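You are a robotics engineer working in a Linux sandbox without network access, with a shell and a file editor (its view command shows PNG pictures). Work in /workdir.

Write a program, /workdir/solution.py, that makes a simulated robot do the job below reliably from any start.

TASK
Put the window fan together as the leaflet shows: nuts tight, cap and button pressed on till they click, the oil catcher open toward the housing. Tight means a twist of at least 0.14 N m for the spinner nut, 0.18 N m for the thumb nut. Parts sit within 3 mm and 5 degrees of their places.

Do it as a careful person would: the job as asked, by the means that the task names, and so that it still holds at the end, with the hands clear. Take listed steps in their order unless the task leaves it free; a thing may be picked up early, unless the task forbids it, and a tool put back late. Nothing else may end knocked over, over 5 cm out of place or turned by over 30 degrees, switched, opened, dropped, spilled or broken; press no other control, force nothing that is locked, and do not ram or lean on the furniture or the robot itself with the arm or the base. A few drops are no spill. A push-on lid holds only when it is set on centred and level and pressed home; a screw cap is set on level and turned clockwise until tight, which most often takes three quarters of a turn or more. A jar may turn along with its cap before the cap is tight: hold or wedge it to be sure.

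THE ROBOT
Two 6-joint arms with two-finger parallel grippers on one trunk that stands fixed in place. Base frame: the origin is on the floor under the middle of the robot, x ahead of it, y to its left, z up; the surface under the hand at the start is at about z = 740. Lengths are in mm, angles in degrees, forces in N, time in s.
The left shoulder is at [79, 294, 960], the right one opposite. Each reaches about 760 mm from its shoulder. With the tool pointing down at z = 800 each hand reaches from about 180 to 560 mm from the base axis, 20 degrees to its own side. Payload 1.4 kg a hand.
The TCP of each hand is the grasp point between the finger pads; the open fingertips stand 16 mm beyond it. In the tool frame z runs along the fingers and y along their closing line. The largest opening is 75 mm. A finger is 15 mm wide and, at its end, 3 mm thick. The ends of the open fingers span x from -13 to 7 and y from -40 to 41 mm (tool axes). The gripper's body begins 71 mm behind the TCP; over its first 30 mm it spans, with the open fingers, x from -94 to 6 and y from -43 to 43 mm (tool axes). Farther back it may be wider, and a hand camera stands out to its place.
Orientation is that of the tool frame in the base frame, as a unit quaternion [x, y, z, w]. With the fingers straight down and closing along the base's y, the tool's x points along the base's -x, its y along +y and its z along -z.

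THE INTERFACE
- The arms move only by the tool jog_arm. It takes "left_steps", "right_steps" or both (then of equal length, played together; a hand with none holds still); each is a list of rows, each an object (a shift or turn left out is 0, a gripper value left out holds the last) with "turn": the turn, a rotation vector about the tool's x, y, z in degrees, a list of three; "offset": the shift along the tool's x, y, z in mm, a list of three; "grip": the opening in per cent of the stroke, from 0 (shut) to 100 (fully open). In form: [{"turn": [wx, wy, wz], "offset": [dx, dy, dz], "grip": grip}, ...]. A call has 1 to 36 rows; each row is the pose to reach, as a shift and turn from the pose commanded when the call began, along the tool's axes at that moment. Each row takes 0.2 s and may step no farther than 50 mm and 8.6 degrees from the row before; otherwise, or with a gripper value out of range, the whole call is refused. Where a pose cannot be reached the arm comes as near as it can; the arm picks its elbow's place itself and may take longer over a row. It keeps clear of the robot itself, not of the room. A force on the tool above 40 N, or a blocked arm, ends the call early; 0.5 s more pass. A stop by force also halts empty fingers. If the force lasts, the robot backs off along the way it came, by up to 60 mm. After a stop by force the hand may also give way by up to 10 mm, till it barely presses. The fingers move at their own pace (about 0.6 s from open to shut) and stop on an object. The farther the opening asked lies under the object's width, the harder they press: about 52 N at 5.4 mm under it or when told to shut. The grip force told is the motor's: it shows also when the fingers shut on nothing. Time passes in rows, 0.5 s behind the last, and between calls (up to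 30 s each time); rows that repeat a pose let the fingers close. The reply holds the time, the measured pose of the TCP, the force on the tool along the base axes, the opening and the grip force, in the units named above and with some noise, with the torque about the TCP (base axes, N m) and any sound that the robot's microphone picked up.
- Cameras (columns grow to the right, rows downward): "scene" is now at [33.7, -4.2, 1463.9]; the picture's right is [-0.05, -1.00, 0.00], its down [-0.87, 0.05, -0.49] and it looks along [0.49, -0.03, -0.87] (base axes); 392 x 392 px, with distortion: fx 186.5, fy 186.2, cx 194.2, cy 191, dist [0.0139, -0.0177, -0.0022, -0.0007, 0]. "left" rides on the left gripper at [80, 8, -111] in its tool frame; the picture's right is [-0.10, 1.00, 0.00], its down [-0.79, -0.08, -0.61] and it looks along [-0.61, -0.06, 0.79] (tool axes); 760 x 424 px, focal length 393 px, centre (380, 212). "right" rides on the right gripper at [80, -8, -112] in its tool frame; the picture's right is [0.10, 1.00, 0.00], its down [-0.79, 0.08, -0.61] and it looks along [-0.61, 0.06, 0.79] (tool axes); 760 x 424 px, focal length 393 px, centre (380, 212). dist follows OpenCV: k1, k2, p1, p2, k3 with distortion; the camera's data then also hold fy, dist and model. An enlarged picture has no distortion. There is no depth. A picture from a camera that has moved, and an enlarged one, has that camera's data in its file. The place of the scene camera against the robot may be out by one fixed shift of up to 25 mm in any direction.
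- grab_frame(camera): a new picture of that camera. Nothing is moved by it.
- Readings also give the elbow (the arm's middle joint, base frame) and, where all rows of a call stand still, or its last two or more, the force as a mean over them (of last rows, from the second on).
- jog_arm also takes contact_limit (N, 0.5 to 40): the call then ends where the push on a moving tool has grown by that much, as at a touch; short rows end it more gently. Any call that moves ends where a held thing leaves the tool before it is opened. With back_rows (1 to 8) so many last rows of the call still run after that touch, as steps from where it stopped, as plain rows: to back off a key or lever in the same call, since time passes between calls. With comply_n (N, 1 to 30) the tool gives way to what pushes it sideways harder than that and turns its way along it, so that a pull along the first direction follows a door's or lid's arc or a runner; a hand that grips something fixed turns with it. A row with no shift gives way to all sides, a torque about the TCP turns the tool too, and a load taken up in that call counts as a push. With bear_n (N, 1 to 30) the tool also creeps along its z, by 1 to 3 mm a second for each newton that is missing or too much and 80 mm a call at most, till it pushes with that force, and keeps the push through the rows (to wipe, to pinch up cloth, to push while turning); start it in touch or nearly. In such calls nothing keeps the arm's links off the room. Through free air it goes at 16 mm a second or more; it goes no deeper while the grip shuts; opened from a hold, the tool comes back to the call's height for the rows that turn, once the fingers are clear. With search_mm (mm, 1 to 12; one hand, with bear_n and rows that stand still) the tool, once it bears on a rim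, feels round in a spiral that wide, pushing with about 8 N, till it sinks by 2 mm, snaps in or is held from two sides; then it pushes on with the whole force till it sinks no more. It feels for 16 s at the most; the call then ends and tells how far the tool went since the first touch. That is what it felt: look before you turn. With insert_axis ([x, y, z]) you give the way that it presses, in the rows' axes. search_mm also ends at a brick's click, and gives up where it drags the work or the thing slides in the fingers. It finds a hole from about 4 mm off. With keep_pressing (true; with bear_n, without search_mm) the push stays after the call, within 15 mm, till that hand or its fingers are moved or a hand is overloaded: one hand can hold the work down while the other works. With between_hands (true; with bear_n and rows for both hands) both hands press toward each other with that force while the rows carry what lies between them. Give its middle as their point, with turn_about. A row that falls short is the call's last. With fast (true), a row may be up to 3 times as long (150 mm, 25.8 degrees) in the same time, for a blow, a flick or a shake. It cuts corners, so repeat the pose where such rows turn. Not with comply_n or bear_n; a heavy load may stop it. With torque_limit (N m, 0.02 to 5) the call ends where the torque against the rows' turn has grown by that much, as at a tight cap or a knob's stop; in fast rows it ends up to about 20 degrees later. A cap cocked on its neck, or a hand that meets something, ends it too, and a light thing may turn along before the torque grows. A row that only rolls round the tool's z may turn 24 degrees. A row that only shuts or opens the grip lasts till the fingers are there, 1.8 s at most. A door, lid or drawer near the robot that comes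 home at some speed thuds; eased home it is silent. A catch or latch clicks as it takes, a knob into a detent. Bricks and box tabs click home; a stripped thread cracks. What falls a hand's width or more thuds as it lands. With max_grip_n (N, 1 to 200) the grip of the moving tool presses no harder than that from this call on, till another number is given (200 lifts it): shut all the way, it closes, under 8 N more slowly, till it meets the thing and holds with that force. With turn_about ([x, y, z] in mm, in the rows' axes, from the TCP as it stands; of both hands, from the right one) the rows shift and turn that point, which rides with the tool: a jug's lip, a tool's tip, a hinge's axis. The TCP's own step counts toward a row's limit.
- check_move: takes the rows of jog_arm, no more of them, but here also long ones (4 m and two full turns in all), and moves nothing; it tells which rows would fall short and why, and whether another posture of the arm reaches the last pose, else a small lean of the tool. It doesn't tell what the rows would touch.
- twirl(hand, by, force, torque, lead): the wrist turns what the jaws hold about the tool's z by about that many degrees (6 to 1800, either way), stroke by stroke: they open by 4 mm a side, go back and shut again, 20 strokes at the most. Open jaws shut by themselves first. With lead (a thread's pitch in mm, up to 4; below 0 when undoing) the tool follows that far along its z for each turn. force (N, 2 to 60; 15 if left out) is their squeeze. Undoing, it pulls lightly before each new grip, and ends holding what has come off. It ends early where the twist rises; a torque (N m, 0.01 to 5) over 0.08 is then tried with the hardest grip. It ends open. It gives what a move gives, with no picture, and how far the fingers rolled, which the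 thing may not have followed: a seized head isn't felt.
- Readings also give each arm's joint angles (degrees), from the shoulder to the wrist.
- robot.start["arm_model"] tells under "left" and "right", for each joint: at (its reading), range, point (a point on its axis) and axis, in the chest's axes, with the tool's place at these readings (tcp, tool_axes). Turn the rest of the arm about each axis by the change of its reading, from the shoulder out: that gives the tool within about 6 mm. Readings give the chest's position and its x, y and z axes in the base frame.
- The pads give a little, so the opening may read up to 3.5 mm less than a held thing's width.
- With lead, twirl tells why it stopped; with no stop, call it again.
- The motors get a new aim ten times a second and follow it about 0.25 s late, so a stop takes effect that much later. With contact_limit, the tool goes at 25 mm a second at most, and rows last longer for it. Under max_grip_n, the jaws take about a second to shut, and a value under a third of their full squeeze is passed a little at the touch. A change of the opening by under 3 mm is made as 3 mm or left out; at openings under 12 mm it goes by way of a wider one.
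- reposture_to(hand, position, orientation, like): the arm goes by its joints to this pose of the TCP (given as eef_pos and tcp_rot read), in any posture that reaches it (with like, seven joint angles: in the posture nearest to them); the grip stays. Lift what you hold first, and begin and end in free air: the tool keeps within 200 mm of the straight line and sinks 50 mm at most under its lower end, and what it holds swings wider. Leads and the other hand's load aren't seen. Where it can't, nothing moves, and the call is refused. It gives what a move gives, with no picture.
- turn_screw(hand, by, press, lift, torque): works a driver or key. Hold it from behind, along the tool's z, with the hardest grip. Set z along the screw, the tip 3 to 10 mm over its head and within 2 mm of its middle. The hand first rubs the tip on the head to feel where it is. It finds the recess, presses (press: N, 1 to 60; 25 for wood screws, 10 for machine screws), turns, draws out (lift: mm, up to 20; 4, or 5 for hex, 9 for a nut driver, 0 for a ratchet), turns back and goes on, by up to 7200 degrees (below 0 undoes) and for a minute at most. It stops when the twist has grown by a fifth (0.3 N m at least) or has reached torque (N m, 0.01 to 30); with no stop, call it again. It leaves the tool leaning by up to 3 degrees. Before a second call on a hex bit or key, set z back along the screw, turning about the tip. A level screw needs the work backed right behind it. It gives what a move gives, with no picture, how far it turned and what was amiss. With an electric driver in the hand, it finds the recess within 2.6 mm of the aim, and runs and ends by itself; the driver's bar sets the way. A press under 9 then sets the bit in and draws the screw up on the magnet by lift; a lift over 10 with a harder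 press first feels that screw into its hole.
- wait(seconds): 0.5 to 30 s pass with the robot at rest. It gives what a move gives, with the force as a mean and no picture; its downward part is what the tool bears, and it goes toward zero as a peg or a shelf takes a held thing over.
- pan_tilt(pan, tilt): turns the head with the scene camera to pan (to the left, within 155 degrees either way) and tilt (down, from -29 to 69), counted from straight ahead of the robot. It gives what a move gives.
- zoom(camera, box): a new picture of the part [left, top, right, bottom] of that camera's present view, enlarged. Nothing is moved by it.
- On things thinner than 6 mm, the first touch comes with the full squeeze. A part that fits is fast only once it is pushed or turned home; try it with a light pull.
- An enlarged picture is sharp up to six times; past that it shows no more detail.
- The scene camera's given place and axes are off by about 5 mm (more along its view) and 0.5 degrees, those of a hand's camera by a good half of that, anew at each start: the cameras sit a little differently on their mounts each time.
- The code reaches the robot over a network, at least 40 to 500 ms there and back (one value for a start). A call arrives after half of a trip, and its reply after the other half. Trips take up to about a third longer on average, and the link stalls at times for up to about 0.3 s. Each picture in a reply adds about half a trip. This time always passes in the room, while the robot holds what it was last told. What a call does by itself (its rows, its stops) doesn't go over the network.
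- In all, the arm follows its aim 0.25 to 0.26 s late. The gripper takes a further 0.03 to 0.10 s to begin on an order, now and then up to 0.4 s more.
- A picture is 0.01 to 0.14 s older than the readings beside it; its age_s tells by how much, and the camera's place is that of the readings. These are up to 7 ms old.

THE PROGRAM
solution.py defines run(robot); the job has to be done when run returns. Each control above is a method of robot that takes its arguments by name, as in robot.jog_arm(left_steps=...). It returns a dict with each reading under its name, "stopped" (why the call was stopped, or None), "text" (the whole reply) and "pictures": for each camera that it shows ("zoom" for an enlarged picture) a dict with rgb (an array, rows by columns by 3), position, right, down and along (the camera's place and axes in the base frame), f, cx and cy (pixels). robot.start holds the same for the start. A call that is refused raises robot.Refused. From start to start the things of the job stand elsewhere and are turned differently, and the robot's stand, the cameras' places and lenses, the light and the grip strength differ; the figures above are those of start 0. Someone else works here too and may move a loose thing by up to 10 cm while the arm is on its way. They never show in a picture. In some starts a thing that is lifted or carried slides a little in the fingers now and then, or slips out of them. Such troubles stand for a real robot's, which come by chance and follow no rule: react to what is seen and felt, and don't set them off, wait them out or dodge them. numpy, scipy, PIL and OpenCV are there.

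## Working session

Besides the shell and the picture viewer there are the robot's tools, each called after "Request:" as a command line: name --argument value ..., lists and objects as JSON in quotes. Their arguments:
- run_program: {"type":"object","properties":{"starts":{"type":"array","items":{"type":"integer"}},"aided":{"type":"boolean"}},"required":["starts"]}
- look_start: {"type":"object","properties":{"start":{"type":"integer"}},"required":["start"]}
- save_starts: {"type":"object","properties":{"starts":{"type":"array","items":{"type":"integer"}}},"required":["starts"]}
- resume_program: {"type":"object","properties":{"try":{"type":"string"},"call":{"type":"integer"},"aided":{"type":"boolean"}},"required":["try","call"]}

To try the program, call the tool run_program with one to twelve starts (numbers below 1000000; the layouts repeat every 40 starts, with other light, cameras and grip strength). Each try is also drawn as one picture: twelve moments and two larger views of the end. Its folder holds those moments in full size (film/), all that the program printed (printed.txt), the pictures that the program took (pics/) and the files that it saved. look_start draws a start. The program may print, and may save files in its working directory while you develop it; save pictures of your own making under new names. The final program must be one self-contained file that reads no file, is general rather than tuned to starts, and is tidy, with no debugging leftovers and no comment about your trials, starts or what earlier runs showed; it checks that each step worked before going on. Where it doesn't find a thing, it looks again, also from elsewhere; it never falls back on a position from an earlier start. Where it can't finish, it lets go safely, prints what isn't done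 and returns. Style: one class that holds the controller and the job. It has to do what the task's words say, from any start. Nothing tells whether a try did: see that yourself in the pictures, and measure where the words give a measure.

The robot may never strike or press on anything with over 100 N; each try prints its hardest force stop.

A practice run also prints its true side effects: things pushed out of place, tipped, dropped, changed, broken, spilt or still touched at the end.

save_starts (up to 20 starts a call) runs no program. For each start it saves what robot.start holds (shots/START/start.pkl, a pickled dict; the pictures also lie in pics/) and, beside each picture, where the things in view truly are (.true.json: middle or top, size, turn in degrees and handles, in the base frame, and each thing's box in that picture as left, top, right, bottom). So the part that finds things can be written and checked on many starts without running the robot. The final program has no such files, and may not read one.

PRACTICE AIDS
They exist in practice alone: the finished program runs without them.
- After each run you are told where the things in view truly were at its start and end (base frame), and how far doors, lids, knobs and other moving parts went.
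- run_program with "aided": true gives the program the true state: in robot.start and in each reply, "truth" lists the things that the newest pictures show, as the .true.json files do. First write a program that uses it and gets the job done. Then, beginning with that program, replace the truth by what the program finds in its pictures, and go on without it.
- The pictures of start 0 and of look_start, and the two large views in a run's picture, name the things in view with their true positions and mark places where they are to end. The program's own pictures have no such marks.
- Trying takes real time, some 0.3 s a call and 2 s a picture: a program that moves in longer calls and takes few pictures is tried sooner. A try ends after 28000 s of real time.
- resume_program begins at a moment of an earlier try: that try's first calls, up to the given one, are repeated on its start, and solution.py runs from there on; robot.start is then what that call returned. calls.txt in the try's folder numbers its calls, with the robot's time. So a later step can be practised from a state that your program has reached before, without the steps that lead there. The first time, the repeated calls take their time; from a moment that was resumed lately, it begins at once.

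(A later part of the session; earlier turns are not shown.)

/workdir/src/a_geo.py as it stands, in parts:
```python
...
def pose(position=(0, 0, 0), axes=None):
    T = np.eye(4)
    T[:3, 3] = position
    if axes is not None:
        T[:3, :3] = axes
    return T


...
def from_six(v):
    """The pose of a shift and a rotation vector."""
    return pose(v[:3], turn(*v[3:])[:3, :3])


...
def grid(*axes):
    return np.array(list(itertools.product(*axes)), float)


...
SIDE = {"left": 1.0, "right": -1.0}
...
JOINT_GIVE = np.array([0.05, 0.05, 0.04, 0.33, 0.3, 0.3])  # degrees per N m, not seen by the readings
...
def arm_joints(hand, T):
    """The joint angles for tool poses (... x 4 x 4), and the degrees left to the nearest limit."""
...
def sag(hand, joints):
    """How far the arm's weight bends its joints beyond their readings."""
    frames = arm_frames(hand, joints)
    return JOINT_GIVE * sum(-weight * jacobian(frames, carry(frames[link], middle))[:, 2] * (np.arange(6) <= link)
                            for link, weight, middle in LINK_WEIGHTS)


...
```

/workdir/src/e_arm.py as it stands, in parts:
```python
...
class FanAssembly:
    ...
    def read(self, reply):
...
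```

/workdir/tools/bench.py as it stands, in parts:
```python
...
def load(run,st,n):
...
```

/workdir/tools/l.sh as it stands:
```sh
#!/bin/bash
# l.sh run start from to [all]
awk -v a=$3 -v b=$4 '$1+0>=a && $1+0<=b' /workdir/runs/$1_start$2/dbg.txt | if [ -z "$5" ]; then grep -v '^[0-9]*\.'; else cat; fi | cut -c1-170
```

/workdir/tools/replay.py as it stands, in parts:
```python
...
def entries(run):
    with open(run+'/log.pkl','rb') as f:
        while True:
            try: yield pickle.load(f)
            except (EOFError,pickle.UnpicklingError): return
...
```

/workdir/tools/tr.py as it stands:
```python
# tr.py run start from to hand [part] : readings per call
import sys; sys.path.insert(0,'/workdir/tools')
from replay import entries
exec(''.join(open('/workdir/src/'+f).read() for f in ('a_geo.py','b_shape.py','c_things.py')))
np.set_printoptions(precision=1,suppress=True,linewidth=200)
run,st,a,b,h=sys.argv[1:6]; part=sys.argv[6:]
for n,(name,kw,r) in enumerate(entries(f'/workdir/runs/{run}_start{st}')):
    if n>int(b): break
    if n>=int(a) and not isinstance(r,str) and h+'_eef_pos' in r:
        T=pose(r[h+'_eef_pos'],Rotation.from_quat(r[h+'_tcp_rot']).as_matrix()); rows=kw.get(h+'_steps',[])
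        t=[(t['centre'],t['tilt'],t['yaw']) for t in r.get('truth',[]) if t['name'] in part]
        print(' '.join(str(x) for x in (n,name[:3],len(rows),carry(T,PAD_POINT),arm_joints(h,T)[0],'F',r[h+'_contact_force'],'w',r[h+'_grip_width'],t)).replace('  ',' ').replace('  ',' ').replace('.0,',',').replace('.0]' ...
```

```bash
cd /workdir; cat > tools/lag.py <<'E'
import sys,glob,pickle; sys.path.insert(0,'/workdir/tools')
from replay import entries
exec(''.join(open('/workdir/src/'+f).read() for f in ('a_geo.py','b_shape.py','c_things.py')))
rec=[]
for d in sorted(glob.glob('/workdir/runs/016_start*')):
    st=int(d.split('start')[1]); aim={}; hist={}
    for n,(name,kw,r) in enumerate(entries(d)):
        if isinstance(r,str) or 'left_eef_pos' not in r: continue
        for h in SIDE:
            T=pose(r[h+'_eef_pos'],Rotation.from_quat(r[h+'_tcp_rot']).as_matrix()); rows=kw.get(h+'_steps',[])
            if h not in aim: aim[h]=T; hist[h]=[]
            if name=='reposture_to' and kw['hand']==h: aim[h]=pose(kw['position'],Rotation.from_quat(kw['orientation']).as_matrix()); hist[h]=[]
            if not rows: continue
            P=np.array([aim[h]@from_six(np.r_[x['offset'],x['turn']]) for x in rows]); q0=arm_joints(h,aim[h])[0]; aim[h]=P[-1]
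            Q=np.r_[[q0],arm_joints(h,P)[0]]
            if r['stopped']: continue
            q=arm_joints(h,T)[0]; g=sag(h,q)/JOINT_GIVE
            for j in range(6):
                dq=np.diff(Q[:,j]); dq=dq[np.abs(dq)>1e-3]
                if not len(dq): continue
                s=np.sign(dq[-1]); k=np.flatnonzero(np.sign(dq)!=s); run=abs(dq[k[-1]+1 if len(k) else 0:].sum())
                if run>3: rec.append((st,h=='right',j,s,(Q[-1,j]-q[j])*s,g[j],abs(dq[-1]),r[h+'_grasp_force'],n,T[2,3],q[2]))
pickle.dump(np.array(rec),open('/workdir/tmp/lag.pkl','wb'))
E
time python3 tools/lag.py; python3 - <<'E'
import pickle,numpy as np
import matplotlib; matplotlib.use('Agg'); import matplotlib.pyplot as plt
R=pickle.load(open('/workdir/tmp/lag.pkl','rb')); R=R[R[:,7]<3]
f,ax=plt.subplots(2,3,figsize=(15,9))
for j in range(6):
    a=ax.flat[j]
    for s,c in((1,'r'),(-1,'b')):
        m=(R[:,2]==j)&(R[:,3]==s); a.scatter(R[m,5] if j in(1,2,3,4) else R[m,6],R[m,4],c=c,s=4)
    a.set_title(f'j{j+1}'); a.set_ylim(-.3,2.2); a.grid()
plt.tight_layout(); plt.savefig('/workdir/tmp/a.png',dpi=80)
E
```

```text
real	0m5.049s
user	0m4.764s
sys	0m0.430s
Traceback (most recent call last):
  File "<stdin>", line 2, in <module>
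ModuleNotFoundError: No module named 'matplotlib'
```

```bash
cd /workdir; python3 - <<'E'
import pickle,numpy as np
np.set_printoptions(precision=2,suppress=True,linewidth=200)
R=pickle.load(open('/workdir/tmp/lag.pkl','rb')); R=R[(R[:,7]<3)&(R[:,10]>38)]
for j in range(6):
    g=np.abs(R[R[:,2]==j,5]); edges=np.quantile(g,[0,.2,.4,.6,.8,1]) if j in(1,2,3,4) else [0,99]
    print('j',j+1)
    for a,b in zip(edges,edges[1:]):
        o=f'  g {a:.1f}-{b:.1f}'
        for s in(1,-1):
            m=(R[:,2]==j)&(R[:,3]==s)&(np.abs(R[:,5])>=a)&(np.abs(R[:,5])<=b); o+=f'  dir{s:+d} n={m.sum():3d} {np.quantile(R[m,4],[.1,.5,.9]) if m.any() else 0}'
        print(o)
for j in (1,2,3):
  print('per start j',j+1)
  for st in np.unique(R[:,0]):
    o=f' {st:3.0f}'
    for h in(0,1):
        for s in (1,-1):
            m=(R[:,2]==j)&(R[:,3]==s)&(R[:,0]==st)&(R[:,1]==h)&((j!=1)|(np.abs(R[:,5])>7)); o+=f' {np.quantile(R[m,4],[.15,.5,.85])}'
    print(o)
E
```

```text
j 1
  g 0.0-99.0  dir+1 n=489 [0.08 0.26 0.45]  dir-1 n=544 [0.07 0.23 0.4 ]
j 2
  g 2.8-6.7  dir+1 n= 71 [0.24 0.57 0.81]  dir-1 n=189 [0.22 0.56 0.9 ]
  g 6.7-8.1  dir+1 n= 94 [0.5  0.69 1.05]  dir-1 n=166 [0.66 0.92 1.2 ]
  g 8.1-10.0  dir+1 n=158 [0.41 0.71 1.02]  dir-1 n=102 [0.66 1.   1.25]
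  g 10.0-11.1  dir+1 n=126 [0.59 0.95 1.23]  dir-1 n=134 [-0.22  1.07  1.39]
  g 11.1-12.6  dir+1 n=221 [0.58 1.11 1.57]  dir-1 n= 39 [0.06 1.03 1.48]
j 3
  g 2.7-4.4  dir+1 n=193 [0.12 0.5  1.49]  dir-1 n= 81 [0.06 0.5  1.02]
  g 4.4-4.6  dir+1 n=164 [-0.15  0.48  1.6 ]  dir-1 n=109 [0.14 0.53 1.01]
  g 4.6-4.9  dir+1 n=115 [-0.08  0.55  2.48]  dir-1 n=158 [-0.04  0.63  1.26]
  g 4.9-5.1  dir+1 n=106 [-0.16  0.35  1.02]  dir-1 n=167 [0.07 0.82 1.51]
  g 5.1-5.6  dir+1 n=107 [-0.38  0.36  1.15]  dir-1 n=167 [-0.03  0.81  1.5 ]
j 4
  g 0.0-0.1  dir+1 n=119 [0.26 0.57 0.95]  dir-1 n=164 [0.2  0.54 0.89]
  g 0.1-0.3  dir+1 n=128 [-0.    0.47  1.07]  dir-1 n=154 [0.12 0.58 0.91]
  g 0.3-0.4  dir+1 n=193 [0.27 0.61 1.08]  dir-1 n= 89 [-0.25  0.47  1.03]
  g 0.4-0.6  dir+1 n=206 [0.19 0.74 1.26]  dir-1 n= 76 [-0.04  0.61  1.29]
  g 0.6-1.1  dir+1 n= 91 [0.28 0.67 1.14]  dir-1 n=192 [-0.31  0.54  1.04]
j 5
  g 0.0-0.0  dir+1 n= 44 [0.21 0.49 0.73]  dir-1 n=112 [0.25 0.49 0.71]
  g 0.0-0.0  dir+1 n= 50 [0.18 0.48 0.75]  dir-1 n=105 [0.24 0.5  0.73]
  g 0.0-0.1  dir+1 n= 72 [0.31 0.5  0.73]  dir-1 n= 83 [0.26 0.47 0.7 ]
  g 0.1-0.2  dir+1 n= 39 [0.34 0.66 0.78]  dir-1 n=116 [0.3  0.48 0.72]
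  g 0.2-0.3  dir+1 n= 18 [0.38 0.56 0.71]  dir-1 n=138 [0.34 0.52 0.71]
j 6
  g 0.0-99.0  dir+1 n=373 [0.16 0.44 0.68]  dir-1 n=807 [0.22 0.46 0.68]
per start j 2
   0 [0.69 1.01 1.33] [0.82 0.99 1.32] [0.49 0.67 0.83] [0.77 1.01 1.29]
   1 [0.46 0.88 1.03] [0.62 0.9  1.14] [0.69 0.94 1.31] [0.79 1.13 1.35]
   2 [0.62 0.94 1.25] [0.54 1.01 1.22] [0.35 0.67 1.15] [-0.89  0.99  1.2 ]
   5 [0.6  0.87 0.97] [0.76 0.9  1.17] [0.6  0.88 1.24] [0.55 0.8  1.01]
   8 [0.61 0.97 1.21] [0.71 1.08 1.37] [0.48 0.7  1.12] [0.75 1.06 1.28]
  13 [0.78 0.91 1.34] [0.68 0.92 1.08] [0.6  0.95 1.29] [0.6  0.86 1.09]
  15 [0.54 0.9  1.21] [0.67 0.95 1.19] [0.49 0.75 1.36] [0.78 1.06 1.35]
per start j 3
   0 [-0.12  0.24  0.67] [0.29 0.75 1.36] [0.16 0.59 1.14] [0.34 0.46 0.84]
   1 [-0.23  0.32  1.04] [0.34 0.95 1.4 ] [0.14 0.46 0.88] [0.3  0.72 1.27]
   2 [-0.04  0.36  0.74] [-0.08  0.72  1.19] [-1.37  0.41  0.58] [0.12 0.6  1.3 ]
   5 [0.14 0.5  0.88] [0.39 0.64 1.02] [-0.01  0.36  1.68] [0.31 0.72 1.25]
   8 [0.22 0.62 1.05] [0.28 0.66 1.2 ] [0.1  0.57 3.09] [0.09 0.52 1.04]
  13 [-0.43  0.22  0.46] [0.5  0.9  1.25] [-0.16  0.32  0.81] [0.36 0.72 1.27]
  15 [-0.01  0.66  1.46] [0.07 0.47 1.22] [0.19 0.59 1.41] [-0.06  0.44  1.17]
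per start j 4
   0 [0.39 0.71 1.13] [0.07 0.38 0.74] [0.38 0.6  0.87] [0.22 0.63 0.89]
   1 [0.33 0.79 1.05] [0.11 0.43 0.84] [0.38 0.74 1.13] [0.29 0.64 0.88]
   2 [0.21 0.73 1.16] [0.24 0.66 1.18] [0.3  0.43 0.68] [-0.69  0.16  0.78]
   5 [0.42 0.64 0.87] [0.14 0.61 0.84] [0.3  0.63 0.97] [0.21 0.48 0.77]
   8 [0.27 0.59 0.99] [0.01 0.64 0.96] [0.13 0.51 0.84] [-0.24  0.34  0.64]
  13 [0.47 0.78 1.15] [0.06 0.46 0.68] [0.24 0.56 1.04] [0.03 0.38 0.76]
  15 [0.26 0.69 1.01] [-0.03  0.64  1.08] [0.19 0.52 0.95] [0.3  0.67 1.03]
```

```bash
cd /workdir; tools/l.sh 016 13 279 330 | cut -c1-150; echo; tools/l.sh 016 2 250 282 | cut -c1-150
```

```text
284 inspect red washer 0.96 [671.7 89.5 760. ] tilt 0 dir -106 yaw -0.0 | err [0.4 1.5 0. ] tilt 0 yaw -90.0
292  gripped 24.50 [-0.1 -0.1 -0.3 -0.1 0.2 -0. ]
294 held red washer 0.94 [-1.55 -0.01 -0.42 0.14 -0.27 -0.12] 24.50
295 watch 0.93 [459.4 -92.3 804.5] tilt 0 dir -3 yaw -89.1 | err [ 0.4 -0.5 5.5] tilt 0 yaw -90.0
299  seat using 0.77 278 [-0. 0.2 0.3 -0. ] part 0.94 [-0.6 -0.1 0.8 0.1 -0. -0. ]
302  seat using 0.79 277 [-0.3 -0.3 -0.2 -0.1] part 0.95 [0.3 0. -0.4 0. 0.1 -0. ]
308   lower 15.19 20.59 [0.6 -0.4 20.6 -0. -0.3 -0. ] T[0,0,21]/0/-110
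310   jiggle 18.05 [-0.1 -0.2 18.1 -0.1 -0.2 0.1] T[0,1,19]/1/-109
311   lower 10.09 13.89 [0.1 -0.2 13.9 -0. -0. 0.1] T[0,1,15]/0/-109
312   lower 2.20 7.77 [1. -0.5 7.8 -0.1 -0.1 0.1] T[1,0,9]/1/-109
313   lower 0.20 5.66 [1.2 -0.4 5.7 -0. -0.1 0.2] T[1,0,7]/1/-109
314   lower -1.80 4.66 [1.3 -0.4 4.7 -0. -0.1 0.2] T[1,0,5]/0/-110
319  seat using 0.80 262 [-0.4 -0.7 0.2 -0.1] part 0.63 [0.8 -1.6 -1.1 2.4 2.7 0. ]
319  gap [0.4 -0.4 3.9] 3.44 T[0,0,0]/0/-110
322  seat using 0.90 236 [-0.3 0. 0.1 0.1] part 0.62 [1.3 1.5 -2.3 -0.1 9. 0.4]
322  gap [0.7 -0.1 2.1] 11.71 T[0,0,0]/0/-110
325  seat using 0.90 216 [-0.6 0.1 0.6 -0.1] part 0.40 [-0.4 -2.2 -0.5 0.9 -2. -0.3]
325 TROUBLE it doesn't sit on its seat
327 plan red washer 4.46 direct 4.46 pick 2.64 place 1.38 True
327   way right [0. 0. 8.] 15 [24. 58. 54. 65. 1. 32.] [26. 45. 78. 42. -1. -5.]

250  seat using 0.81 287 [0.2 0.7 -0.1 -0. ] part 0.96 [0.2 0. -0.3 0.1 -0.1 -0. ]
256   lower 14.97 18.14 [0.6 0.8 18.1 0. -0.2 0.1] T[1,1,19]/0/-109
257   lower 9.97 17.71 [1. 0.7 17.7 -0.1 -0.3 0.1] T[2,1,19]/0/-109
259   jiggle 17.75 [1. 0. 17.8 -0.2 -0.4 0.1] T[1,-1,19]/0/-109
262  seat using 0.81 252 [-0. 0.5 0.4 -0.1] part 0.96 [-0.1 -0. 0.1 0. 0.5 0. ]
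263   lower 18.98 18.10 [-0.2 0.6 18.1 0. 0.6 0.1] T[0,1,18]/0/-109
264   lower 13.98 15.83 [0.1 1. 15.8 0. 0.2 0.3] T[0,0,17]/0/-109
265   lower 3.20 8.15 [0.6 0.9 8.1 -0. -0.1 0.3] T[1,0,9]/1/-109
266   lower 1.20 6.77 [0.6 0.9 6.8 -0. 0.1 0.3] T[1,0,8]/1/-109
267   lower -0.80 5.43 [1.3 0.7 5.4 -0.1 -0.1 0.3] T[1,0,7]/1/-109
272  seat using 0.79 247 [0.3 0.7 0.8 0.1] part 0.51 [-1. -0.7 -1.2 1.6 3.2 -0. ]
272  gap [-0.2 -0.5 4.2] 3.16 T[0,-1,0]/0/-111
275  seat using 0.94 224 [0. -0.2 -0.2 0.1] part 0.64 [3.2 0.8 -4.5 1.2 8.4 0.1]
275  gap [0.8 0.2 1.7] 11.40 T[0,-1,0]/0/-111
278  seat using 0.84 277 [0. 0. 0.8 -0.1] part 0.47 [-2. -3.4 -0.7 -1. -6.3 -0.1]
278 TROUBLE it doesn't sit on its seat
280 plan red washer 5.87 direct 5.87 pick 3.85 place 1.40 True
280   way left [0. 0. 6.] 20 [-29. 58. 54. 58. 13. 28.] [-32. 43. 81. 32. -1. -2.]
```

```bash
cd /workdir; tools/l.sh 016 8 574 636 | cut -c1-150; echo; tools/l.sh 016 2 536 566 all | grep -v -E 'spot|options|free' | cut -c1-150
```

```text
576 inspect fan guard 0.76 [ 705.4 -318.5 779.1] tilt 1 dir 81 yaw 99.5 | err [-1.8 -2.5 -0.9] tilt 0 yaw -80.0
584  gripped 38.40 [1.7 -1.7 0.5 0.1 0.2 0.1]
585   LIFT 0 5.38
588 held fan guard 0.75 [-0.8 0.03 1.53 -0.95 0.02 -0.24] 38.40
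589 watch 0.95 [456.2 -19.2 804.5] tilt 0 dir -178 yaw -80.1 | err [-0.2 1.5 5.5] tilt 0 yaw -80.0
591  seat using 0.00 0 [-0. 0. -0. 0.] part 0.78 [0. -0. 0. 0.1 0. 0. ]
593  seat using 0.00 0 [-0. 0. -0. 0.] part 0.75 [0. 0. 0. 0. 0. 0.]
595   lower 14.47 15.17 [0.7 0.4 15.2 -0.1 -0.1 0.1] T[-1,1,16]/0/-80
596   lower 9.47 13.49 [0.7 -1.6 13.5 -0.6 -0.1 -0.1] T[0,1,14]/1/-80
597   lower 4.47 5.21 [0.1 -0.5 5.2 -0.1 0.1 -0.1] T[0,0,6]/0/-80
598   lower -1.80 -0.85 [-0.1 -0.3 -0.8 -0.1 0.1 -0.1] T[-1,0,0]/0/-80
602  seat using 0.69 34 [11.7 3.8 -1.1 0.5] part 0.79 [-0. -0.2 0.5 0. 0.2 0.1]
602  gap [-11.5 -4.2 0.6] 0.57 T[-1,0,0]/0/-80
604  seat using 0.61 19 [-1.2 1.3 -0.5 -0.5] part 0.61 [0.9 -0.6 -0.2 0.5 0.2 -1.1]
604  gap [-10.6 -4.7 0.3] 1.69 T[-1,0,0]/0/-80
606  seat using 0.62 81 [1. 0.5 -0.1 -0.3] part 0.55 [0.8 -0.4 0.1 0.6 0.7 0.3]
606  gap [-10.9 -5.6 0.6] 1.72 T[-1,0,0]/0/-80
606 TROUBLE it doesn't sit on its seat
608 plan fan guard 4.89 direct 4.89 pick 2.39 place 1.95 True
608   way right [0. 0. 50.] -10 [41. 48. 66. 67. 9. -105.] [42. 51. 60. 69. 11. -106.]
611 inspect fan guard 0.88 [476.4 -15.8 835.8] tilt 0 dir 51 yaw 100.1 | err [-0. 0.9 -1.2] tilt 0 yaw -80.0
615  gripped 38.90 [-0. -0.4 0.5 -0.1 0.1 -0.1]
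617 held fan guard 0.87 [0.17 0.06 -0.16 0.1 -0.17 0.09] 38.90
618 watch 0.94 [456. -19.2 804.5] tilt 0 dir -178 yaw -80.1 | err [-0.4 1.5 5.5] tilt 0 yaw -80.0
620  seat using 0.84 43 [0.1 -0.3 -0.1 0.1] part 0.88 [0. 0. -0. -0. -0. -0.]
622  seat using 0.89 44 [0.6 -0.1 -1.2 0.2] part 0.88 [-0. -0. 0. -0. -0. 0.]
626   lower 14.67 17.48 [0.5 -0.2 17.5 -0.2 -0. 0.1] T[0,1,17]/0/-80
627   lower 9.67 14.81 [0.8 -0.2 14.8 -0.2 -0.1 0.1] T[0,1,15]/0/-80
628   lower 4.67 9.38 [1. -0.6 9.4 -0.3 -0.2 0. ] T[0,1,9]/0/-80
629   lower -1.80 4.97 [1. -0.6 5. -0.3 -0.2 0. ] T[0,1,5]/0/-80
630   lower -3.80 2.26 [0.7 -0.1 2.3 -0.2 -0.1 -0. ] T[0,0,2]/0/-80
631   lower -5.80 1.05 [0.9 -0.5 1.1 -0.2 -0.1 -0. ] T[0,1,1]/0/-80
635  seat using 0.92 100 [0.2 -0. -0.1 0.1] part 0.84 [-0.2 -0.2 -0.5 -0.2 0.2 -0. ]
635  gap [0.2 0.5 -0.9] 0.13 T[0,1,0]/0/-80
635 DONE fan guard T[0,1,0]/0/-80 t 1178.40
635 plan thumb nut 10.41 direct 13.23 pick 1.17 place 5.18 False
635   way right [0. 0. 11.] -5 [-21. 49. 90. 47. -4. 81.] [46. 38. 111. 36. -4. 88.]

536  seat using 0.88 244 [1.5 -1.8 -0.4 -0.1] part 0.84 [1.1 -1.6 3.2 0.3 0.6 0. ]
536  gap [-0.3 0.2 2. ] 0.71 T[-1,1,0]/0/-113
536 DONE spinner nut T[-1,1,0]/0/-113 t 930.20
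536 plan fan guard 8.34 direct 8.34 pick 3.59 place 1.65 True
536   way right [0. 0. 50.] 35 [-11. 70. 40. 55. -29. -45.] [41. 55. 55. 49. 18. 36.]
542 inspect fan guard 0.84 [ 625.4 -366.7 780.2] tilt 0 dir 110 yaw 132.5 | err [ 9.7 -6. 0.2] tilt 0 yaw 133.0
543.   settle [-4.4 1.1 -8.2] [-0.04 -1.88 1.83 0.7 -0.03 0.09]
544.   settle [-10.2 1.8 -4.8] [-0. 0.92 -2.85 1.91 -0.05 0.25]
545.   settle [-13.3 1.9 -18.8] [0.05 -3.85 4.07 -2.25 -0.05 0.13]
546.   settle [-12.1 1.4 -7.9] [0.08 1.14 -3.88 2.33 -0.05 0.13]
547.   settle [-7.8 0.4 0.5] [0.08 -0.41 0.97 -0.24 -0.12 0.05]
548.   settle [6.6 -1.2 11.5] [0.18 -1.9 5.37 -0.34 0.67 -0.08]
549.   settle [24.8 -4.4 53.7] [0.18 5.41 -2.32 7.16 0.77 -0.19]
550.   settle [-5. 2.5 12.6] [0.18 0.58 1.21 -1.02 1.09 -0.26]
551.   settle [-4.7 2.7 12.6] [0.18 0.38 1.57 -1.17 1.16 -0.25]
552.   settle [-4. 3.5 11.2] [0.18 1.21 -0.56 0.46 1.48 -0.25]
552 TROUBLE the hand doesn't get to its place
554 plan fan guard 8.53 direct 8.53 pick 4.00 place 1.65 True
554   way right [0. 0. 50.] 40 [-12. 64. 52. 40. -28. -34.] [43. 55. 56. 48. 27. 46.]
557 inspect fan guard 0.63 [ 627.1 -356.2 779.9] tilt 2 dir 78 yaw 130.3 | err [ 32.5 -11.4 -0.1] tilt 0 yaw 130.0
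558.   settle [2.7 -0.1 13.6] [0.09 0.89 0.97 -0.97 0.46 0.22]
559.   settle [1. 0.2 0.8] [0.09 -0.1 0.23 0.08 0.46 0.02]
560.   settle [0.9 -0.7 4.8] [0.02 0.54 -0.08 -0.03 -0.1 -0. ]
561.   settle [1.3 -0.6 3.2] [0.01 0.72 -0.99 1.07 -0.08 -0. ]
562.   settle [1.7 -0.2 3.5] [-0.02 0.61 -0.69 0.9 -0.08 -0.25]
563.   settle [1.8 -0.2 3. ] [-0.02 0.48 -0.54 0.83 -0.08 -0.25]
564.   settle [2.4 0.2 1.7] [-0.02 -0.18 0.55 0.11 0.1 -0.21]
565  gripped 0.00 [0.5 2.7 2.5 -0.4 0.2 0. ]
565 TROUBLE the fingers missed it
```

```bash
cd /workdir; python3 tools/j.py 016 2 537 553 right | cut -c1-190; python3 tools/tr.py 016 2 537 556 right 'fan guard' | cut -c1-190 | head -24; grep errors runs/016_start2/dbg.txt | tail -4 | cut -c1-170
```

```text
537 jog 0 935.5 cmd [-60.1 -12.4 92.5 82.3 0.6 0.6] d [ 0. -0. 0. 0. 0. 0.] ja [-12.4, 0.0, 92.4, 82.3] F [-0.4, 0.0, 0.5] cam [ 111.2 -403. 1159.4]
538 jog 0 939.9 cmd [-60.1 -12.4 92.5 82.3 0.6 0.6] d [0. 0. 0. 0. 0. 0.] ja [-12.4, 0.0, 92.4, 82.3] F [0.6, -0.7, 1.2] cam [ 111.2 -403.1 1159.4]
539 jog 17 943.9 cmd [-35.8 27.6 62.7 72.2 -14.3 -21.8] d [-0.5 -0.6 0.3 0.8 0.1 0.3] ja [27.0, 0.0, 63.0, 73.0] F [-1.7, 1.2, -1.4] cam [ 294. -518.8 1088.8]
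540 jog 18 948.0 cmd [-10.6 69.5 31.4 62.1 -29.8 -45.2] d [-0.2 -1.8 0.5 -0.4 0.5 0.5] ja [67.6, 0.0, 31.9, 61.6] F [1.0, -0.3, 0.3] cam [ 532.3 -445.6 894.4]
541 wai 0 950.1 cmd [-10.6 69.5 31.4 62.1 -29.8 -45.2] d [-0.3 -1.9 1.3 -0.6 0.4 0.5] ja [67.7, 0.0, 32.5, 61.6] F [1.9, -0.1, 0.5] cam [ 530.8 -445.2 892. ]
542 grab_frame right None [(array([ 531. , -445. ,  892.1]), 0.034)]
543 jog 7 952.5 cmd [-11.7 74.2 27.1 62.7 -29.1 -45.9] d [ 0.2 0.5 -0.9 -0.2 -0.1 0.3] ja [75.0, 0.0, 25.6, 62.9] F [4.5, -1.5, 1.3] cam [ 535.4 -453.7 858.8]
544 jog 4 953.9 cmd [-11.8 73.3 28.2 63.2 -29.1 -45.8] d [ 0.2 -1.4 2.7 -1.9 -0.1 0.1] ja [71.6, 0.0, 31.2, 61.1] F [-5.1, 0.6, -0.4] cam [ 530.2 -453.1 863.9]
545 jog 4 955.2 cmd [-11.8 74.2 26.5 63.7 -29.1 -45.1] d [ 0.1 2.5 -2.5 1.8 -0.1 -0.4] ja [76.5, 0.0, 24.2, 65.3] F [4.8, -1.3, -0.7] cam [ 528.9 -452.8 852.8]
546 jog 4 956.8 cmd [-11.7 73.3 28.9 62.3 -29.2 -45. ] d [ 0.1 -1.6 3. -1.5 -0. -0.5] ja [71.6, 0.0, 32.0, 60.8] F [-2.8, 0.4, -1.2] cam [ 528.3 -453.1 861.6]
547 jog 4 958.2 cmd [-11.7 74.2 26.6 63.7 -29.2 -44.9] d [ 0.2 -0.9 0.5 -0.3 0.1 -0.5] ja [72.9, 0.0, 27.7, 63.0] F [3.2, -0.8, 1.5] cam [ 532.1 -452.9 868.3]
548 jog 6 960.2 cmd [-11.6 75.9 27.2 61.3 -29.8 -44.9] d [-0.1 0.6 -4.5 0.5 -0.2 -0.4] ja [76.7, 0.0, 22.2, 62.0] F [0.6, 0.2, 4.1] cam [ 544.3 -455.6 857. ]
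549 jog 4 961.6 cmd [-10.9 74.8 30.4 61.1 -29.1 -44.9] d [-0.6 -5.6 -0.1 -6.8 -1.1 -0.2] ja [69.1, 0.0, 30.4, 54.3] F [-3.9, -1.0, 10.0] cam [ 558. -455.5 886. ]
550 jog 4 962.9 cmd [-10.8 78. 29. 61.8 -28.6 -45.7] d [-0.8 -4. -2.2 0.7 -1.9 0.6] ja [73.9, 0.0, 26.9, 62.4] F [-2.4, -3.3, 12.7] cam [ 534.9 -451. 861.4]
551 jog 4 964.3 cmd [-10.7 78.2 29.7 61.1 -27.9 -45.8] d [-0.9 -4. -3.3 1.5 -2.4 0.6] ja [74.2, 0.0, 26.4, 62.6] F [-1.4, -2.7, 13.0] cam [ 535.3 -451.4 861.3]
552 jog 4 965.7 cmd [-10.6 78.2 30.6 60.4 -27.2 -46. ] d [-1. -4.9 -2. 0.5 -3.4 0.9] ja [73.4, 0.0, 28.3, 61.2] F [-2.7, -1.1, 13.4] cam [ 535.7 -450.9 859.4]
553 jog 3 966.9 cmd [-10.4 78.2 30.3 60.7 -26.4 -46.1] d [-1.1 -4.9 -1.7 -0.6 -4.1 0.8] ja [72.9, 0.0, 29.3, 59.7] F [-5.6, -1.4, 13.2] cam [ 538.5 -452. 859. ]
537 jog 0 [ 172.3 -498.1 1067.4] [-60.1 -12.5 92.5 82.3 0.6 0.6] F [-0.4, 0, 0.5] w 74.9 [([618, -357, 780], 0, 133.0)]
538 jog 0 [ 172.3 -498.2 1067.4] [-60.1 -12.4 92.5 82.3 0.6 0.6] F [0.6, -0.7, 1.2] w 74.9 [([618, -357, 780], 0, 133.0)]
539 jog 17 [ 413.1 -525.4 1004.9] [-36.3 27. 63. 73. -14.2 -21.5] F [-1.7, 1.2, -1.4] w 74.9 [([618, -357, 780], 0, 133.0)]
540 jog 18 [ 625.1 -348.1 838.6] [-10.8 67.7 31.9 61.7 -29.3 -44.8] F [1, -0.3, 0.3] w 54.0 [([618, -357, 780], 0, 133.0)]
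541 wai 0 [ 623.2 -347.4 835.8] [-10.8 67.6 32.7 61.5 -29.4 -44.7] F [1.9, -0.1, 0.5] w 54.0 [([618, -357, 780], 0, 133.0)]
543 jog 7 [ 626.6 -356.2 800.2] [-11.5 74.7 26.2 62.5 -29.2 -45.6] F [4.5, -1.5, 1.3] w 54.0 [([618, -357, 780], 0, 133.0)]
544 jog 4 [ 620.7 -355.5 804.5] [-11.6 71.8 30.9 61.3 -29.1 -45.7] F [-5.1, 0.6, -0.4] w 54.0 [([611, -349, 780], 0, 131.0)]
545 jog 4 [ 617.5 -354.9 791.1] [-11.6 76.7 23.9 65.4 -29.2 -45.5] F [4.8, -1.3, -0.7] w 54.0 [([611, -349, 780], 0, 131.0)]
546 jog 4 [ 618.6 -355.6 801.7] [-11.6 71.6 31.9 60.8 -29.2 -45.5] F [-2.8, 0.4, -1.2] w 54.0 [([607, -346, 780], 0, 131.0)]
547 jog 4 [ 623.1 -355.7 809. ] [-11.5 73.2 27. 63.4 -29.1 -45.4] F [3.2, -0.8, 1.5] w 54.0 [([607, -346, 780], 0, 131.0)]
548 jog 6 [ 638.2 -358. 803. ] [-11.7 76.5 22.6 61.8 -30. -45.3] F [0.6, 0.2, 4.1] w 54.0 [([607, -346, 780], 0, 131.0)]
549 jog 4 [ 657.5 -358.6 841.6] [-11.5 69.2 30.3 54.3 -30.1 -45.1] F [-3.9, -1, 10] w 53.8 [([602, -344, 780], 0, 130.0)]
550 jog 4 [ 626.3 -352.3 805.3] [-11.5 74. 26.8 62.5 -30.4 -45.1] F [-2.4, -3.3, 12.7] w 54.0 [([602, -344, 780], 0, 130.0)]
551 jog 4 [ 626.6 -352.7 805.1] [-11.6 74.2 26.4 62.6 -30.4 -45.2] F [-1.4, -2.7, 13] w 54.0 [([602, -344, 780], 0, 130.0)]
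552 jog 4 [ 627.4 -352. 804.3] [-11.6 73.3 28.6 61. -30.7 -45.1] F [-2.7, -1.1, 13.4] w 54.0 [([606, -343, 780], 0, 131.0)]
553 jog 3 [ 630.8 -353.3 804.4] [-11.5 73.3 28.6 60.1 -30.4 -45.3] F [-5.6, -1.4, 13.2] w 63.1 [([605, -341, 780], 0, 130.0)]
554 jog 10 [ 604.8 -351.7 806.3] [-11.6 70.9 31.9 64.6 -29.4 -45.3] F [-2.3, 1, -1.1] w 62.9 [([597, -341, 780], 0, 130.0)]
555 jog 4 [ 629. -355.6 849.1] [-11.8 63.6 38.2 56. -29.6 -40.5] F [-7.1, 2.7, -0.9] w 62.9 [([597, -341, 780], 0, 130.0)]
556 jog 5 [ 626.5 -357.3 825.9] [-11.9 60.6 49.6 45.5 -28.1 -33.9] F [-4.2, 1.4, -1] w 54.0 [([597, -341, 780], 0, 130.0)]
121.   errors [0.1 0.75 -1.5 -5.77 1.65 -2.81 -34.02 0.04 0.66 -0.31 -0.88 0. 1.72 -1.36 -3.35 0.1 -0.11 -0.15] chi 1.35
127.   errors [0.23 -0.04 -0.62 4.28 0.43 -1.86 12.68 -2.49 -4.67 0.39 -0.46 0.01 -2.44 0.74 1.5 -0.02 -0.18 0. ] chi 0.61
129.   errors [0.23 -0.19 -0.64 4.31 0.47 -1.95 12.83 -2.35 -4.7 0.57 -0.38 0.01 -2.41 0.64 1.46 -0.08 -0.2 -0.01] chi 0.62
131.   errors [0.27 -0.29 -0.59 4.32 0.43 -1.87 12.91 -2.73 -4.66 0.51 -0.29 0.01 -2.41 0.7 1.51 -0.08 -0.2 -0. ] chi 0.61
```

```bash
cd /workdir; cat > tools/wob.py <<'E'
import sys,glob,pickle; sys.path.insert(0,'/workdir/tools')
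from replay import entries
exec(''.join(open('/workdir/src/'+f).read() for f in ('a_geo.py','b_shape.py','c_things.py')))
np.set_printoptions(precision=1,suppress=True,linewidth=200)
rec=[]
for d in sorted(sum((glob.glob(f'/workdir/runs/{r}_start*') for r in sys.argv[1:]),[])):
    st=int(d.split('start')[1]); aim={}
    for n,(name,kw,r) in enumerate(entries(d)):
        if isinstance(r,str) or 'left_eef_pos' not in r: continue
        for h in SIDE:
            T=pose(r[h+'_eef_pos'],Rotation.from_quat(r[h+'_tcp_rot']).as_matrix()); rows=kw.get(h+'_steps',[])
            if h not in aim: aim[h]=T
            if name=='reposture_to' and kw['hand']==h: aim[h]=pose(kw['position'],Rotation.from_quat(kw['orientation']).as_matrix())
            if not rows: continue
            P=np.array([aim[h]@from_six(np.r_[x['offset'],x['turn']]) for x in rows]); q0=arm_joints(h,aim[h])[0]; aim[h]=P[-1]
            Q=np.r_[[q0],arm_joints(h,P)[0]]
            if r['stopped']: continue
            q=arm_joints(h,T)[0]; rec.append((st,n,h=='right',np.ptp(Q[:,1:4],axis=0).max(),*Q[-1],*(q-Q[-1]),r[h+'_joint angles'][3]-q[2]))
R=np.array(rec)
for a,b in zip((22,27,29,31,33,35,37,40,45,50,60),(27,29,31,33,35,37,40,45,50,60,180)):
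    o=f'j3 {a}-{b}'
    for small in (1,0):
        m=(R[:,6]>=a)&(R[:,6]<b)&((R[:,3]<8)==small)
        o+=f'  | n={m.sum():4d} '+(f'd3 {np.quantile(np.abs(R[m,12]),[.5,.8,.95])} speed {np.quantile(np.abs(R[m,16]),[.5,.8,.95]).round(2).tolist()}' if m.any() else '')
    print(o)
E
python3 tools/wob.py 016 013
```

```text
j3 22-27  | n=  15 d3 [0.8 2.  4.8] speed [0.44, 0.7, 0.86]  | n=   8 d3 [1.4 2.2 2.5] speed [0.41, 0.49, 1.07]
j3 27-29  | n=  14 d3 [1.4 2.8 5.3] speed [0.32, 0.49, 0.83]  | n=  16 d3 [1.8 2.9 3.1] speed [0.29, 0.49, 0.64]
j3 29-31  | n=  14 d3 [1.7 2.6 5. ] speed [0.22, 0.52, 0.71]  | n=  19 d3 [0.7 1.9 2.9] speed [0.17, 0.5, 0.57]
j3 31-33  | n=  30 d3 [1.4 2.1 4.8] speed [0.24, 0.37, 0.53]  | n=  18 d3 [1.5 2.5 3.2] speed [0.24, 0.35, 0.55]
j3 33-35  | n=  48 d3 [0.7 1.3 2. ] speed [0.19, 0.28, 0.37]  | n=  24 d3 [1.3 2.1 2.4] speed [0.19, 0.3, 0.42]
j3 35-37  | n=  88 d3 [0.8 1.5 2.7] speed [0.17, 0.26, 0.45]  | n=  19 d3 [1.1 1.4 1.6] speed [0.08, 0.2, 0.36]
j3 37-40  | n= 149 d3 [0.6 1.  1.6] speed [0.15, 0.29, 0.39]  | n=  64 d3 [1.2 1.8 2.5] speed [0.13, 0.28, 0.45]
j3 40-45  | n= 531 d3 [0.5 1.1 1.6] speed [0.16, 0.28, 0.4]  | n= 256 d3 [0.8 1.4 2. ] speed [0.16, 0.27, 0.36]
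j3 45-50  | n= 496 d3 [0.4 0.9 1.4] speed [0.12, 0.23, 0.35]  | n= 364 d3 [0.7 1.2 1.8] speed [0.12, 0.24, 0.35]
j3 50-60  | n= 780 d3 [0.4 0.8 1.4] speed [0.1, 0.18, 0.29]  | n= 368 d3 [0.7 1.2 2.2] speed [0.1, 0.19, 0.27]
j3 60-180  | n=5451 d3 [0.4 0.7 2.8] speed [0.06, 0.11, 0.17]  | n=2469 d3 [0.5 0.8 1.3] speed [0.06, 0.11, 0.17]
```

```bash
cd /workdir; tools/l.sh 016 8 1004 1062 | cut -c1-165 | head -50; echo ...; tools/l.sh 016 8 1114 1225 all | grep -v -E 'spot|options|free|lower|jiggle' | cut -c1-165 | awk '$1+0>=1194 || !/settle|seat/' | head -60
```

```text
1004  seat using 0.88 258 [-0.7 -0.2 -0.1 -0.1] guard 0.91 341 [-0.6 -0.8 -1.3 -0.2] part 0.88 [-0.6 -0.4 -0. -0.5 0.1 0. ]
1004  gap [-0.2 -0.2 -0.7] 0.58 T[-1,0,-1]/0/175
1004 DONE thumb nut T[-1,0,-1]/0/175 t 1908.30
1004 plan guard cap 12.03 direct 12.03 pick 3.17 place 4.53 True
1004   way right [0. 0. 10.] 40 [-27. 72. 43. 51. -5. 30.] [34. 30. 98. 16. 4. 6.]
1007 inspect guard cap 0.85 [ 564. -515.7 750.3] tilt 28 dir -78 yaw -90.0 | err [ 0.2 -2.3 -2.7] tilt 27 yaw -10.0
1013  gripped 32.60 [-0.6 1.2 0.5 -0. -0.2 0.1]
1015 held guard cap 0.80 [-4.16 0.39 4.17 -0.55 -0.52 0.02] 32.60
1016 watch 0.97 [455.9 -19.2 804.5] tilt 0 dir -177 yaw -80.3 | err [-0.5 1.5 5.5] tilt 0 yaw -80.0
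1020  seat using 0.00 0 [0. 0. -0. 0.] guard 0.81 593 [0.6 -0.8 -1.2 -0.2] part 0.92 [0.8 -0.2 -1.1 0.4 1.2 -0.2]
1023  seat using 0.00 0 [0. 0. -0. 0.] guard 0.80 526 [0.4 -0.2 -0.8 -0.1] part 0.90 [0.1 0. -0.2 -0. 0.1 -0. ]
1029   lower 3.89 5.20 [0.1 -0.8 5.2 -0.1 -0. -0. ] T[-6,-5,6]/1/68
1030   lower 1 4.96 [0.9 0.2 5. 0.1 -0.2 -0. ] T[-5,-4,6]/1/68
1031   lower -1 4.90 [1.7 1. 4.9 0.4 -0.5 -0. ] T[-4,-3,6]/1/68
1033   jiggle 4.87 [1.4 1.5 4.9 0.5 -0.4 -0.1] T[-5,-2,6]/1/68
1037  seat using 0.00 0 [0. 0. -0. 0.] guard 0.81 498 [0.5 -0.5 -1.1 -0.1] part 0.90 [-0.3 -0. 0.4 0. -0. -0. ]
1043   lower 6.12 8.78 [-0.4 0.3 8.8 0.1 -0. 0.1] T[-7,-4,10]/1/68
1044   lower 1.12 5.01 [0.5 1.2 5. 0.2 -0.1 0.1] T[-6,-4,6]/1/68
1045   lower -0.88 5.19 [1.2 1.8 5.2 0.4 -0.3 0.1] T[-5,-3,6]/1/68
1047   jiggle 5.85 [2.7 3.3 5.9 0.8 -0.8 0.1] T[-3,-2,8]/1/68
1051  seat using 0.00 0 [0. 0. -0. 0.] guard 0.81 519 [0.4 -0.1 -0.9 -0.1] part 0.91 [0.1 0.1 -0.2 -0.1 -0. -0. ]
1057   lower 5.74 4.83 [-1.9 -2.9 4.8 -0.4 0.3 -0. ] T[-6,-7,8]/1/68
1058   lower 1 4.88 [0.3 -0.9 4.9 0.2 -0.3 -0. ] T[-4,-5,6]/1/68
1059   lower -1 4.85 [0.9 -0.3 4.9 0.3 -0.5 -0. ] T[-3,-4,6]/1/68
1061   jiggle 4.96 [2.1 0.9 5. 0.6 -0.7 -0.1] T[-2,-3,6]/1/68
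...
1114 TROUBLE it doesn't go on
1123 plan guard cap 13.17 direct 13.17 pick 3.41 place 4.53 True
1123   way right [0. 0. 10.] 45 [-23. 77. 32. 60. 11. 48.] [30. 29. 103. 9. -13. -12.]
1127 inspect guard cap 0.84 [ 565.4 -520.4 750.7] tilt 27 dir -78 yaw -89.7 | err [ 2.5 -5. -2.3] tilt 25 yaw -9.0
1133  gripped 32.90 [0.7 0.2 -0.5 0.1 0. -0. ]
1135 held guard cap 0.67 [-2.03 0.16 5.08 0.41 -3.09 -0.57] 32.90
1136 watch 0.95 [455.9 -19.2 804.5] tilt 0 dir -178 yaw -80.3 | err [-0.5 1.5 5.5] tilt 0 yaw -80.0
1188   press 8 [4.5 -0.1 2.6 0.2 0.6 -0.2] [3.0, 1.5, 4.8]
1189 TEXT ['heard: snap']
1189   press 16 [9.9 1. 4.5 0.2 1.1 0.3] [1.8, -1.0, 18.2]
1194  seat using 0.00 0 [0. -1.5 0. 0. ] guard 0.86 526 [0.4 -0.6 -1. 0.1] part 0.89 [-1.3 -3. 1. -0.4 1.4 0. ]
1194  gap [0.3 0.5 0.1] 0.80 T[0,-1,0]/0/108
1194 DONE guard cap T[0,-1,0]/0/108 t 2200.20
1194 plan oil catcher 5.89 direct 5.89 pick 1.14 place 3.13 True
1194   way left [11. 0. 13.] -105 [3. 62. 61. 71. -7. 24.] [-57. 35. 107. 33. -13. 111.]
1199 inspect oil catcher 0.83 [461.9 367.6 764. ] tilt 88 dir 154 yaw 64.1 | err [ 2.6 4.3 -1. ] tilt 0 yaw -116.0
1200.   settle [0.2 -0.6 1.7] [-0.02 0.38 -0.21 0.04 -0.24 0.08]
1201.   settle [0.5 -0.9 2.2] [0.02 0.19 0.23 -0.32 -0.25 0.07]
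1202.   settle [0.5 -0.9 0.4] [0.02 0.02 0.13 -0.05 -0.25 0.07]
1203  gripped 49.40 [0.6 -0. 1.2 -0.1 0.2 -0. ]
1205 held oil catcher 0.95 [-9.48 -0.31 9.64 1.17 -12.76 0. ] 49.40
1206 watch 0.97 [455.9 -19.2 804.5] tilt 0 dir -178 yaw -80.3 | err [-0.5 1.6 5.5] tilt 0 yaw -80.0
1210  seat using 0.69 207 [0.6 0.1 0. 0.3] guard 0.94 222 [0.9 0.2 -0.3 0. ] part 0.95 [7.5 -0.4 -9. 2.5 -0.8 2.4]
1211.   settle [1.5 1.3 15.6] [0.71 1.41 0.65 -2.3 2.94 -0.32]
1212.   settle [1.6 1.5 15.1] [0.71 1.27 0.74 -2.35 3.02 -0.08]
1213.   settle [1.6 1.6 15. ] [0.71 1.38 0.4 -1.82 3.06 -0.08]
1214.   settle [1.7 2. 14.6] [0.71 1.35 0.25 -1.6 3.16 -0.08]
1215.   settle [1.7 2. 14.5] [0.71 1.34 0.23 -1.56 3.15 -0.08]
1215 TROUBLE the hand doesn't get to its place
1224 plan oil catcher 5.03 direct 5.03 pick 1.26 place 3.13 True
1224   way left [11. 0. 13.] -105 [5. 52. 74. 59. 0. 30.] [-57. 35. 107. 33. -13. 111.]
```

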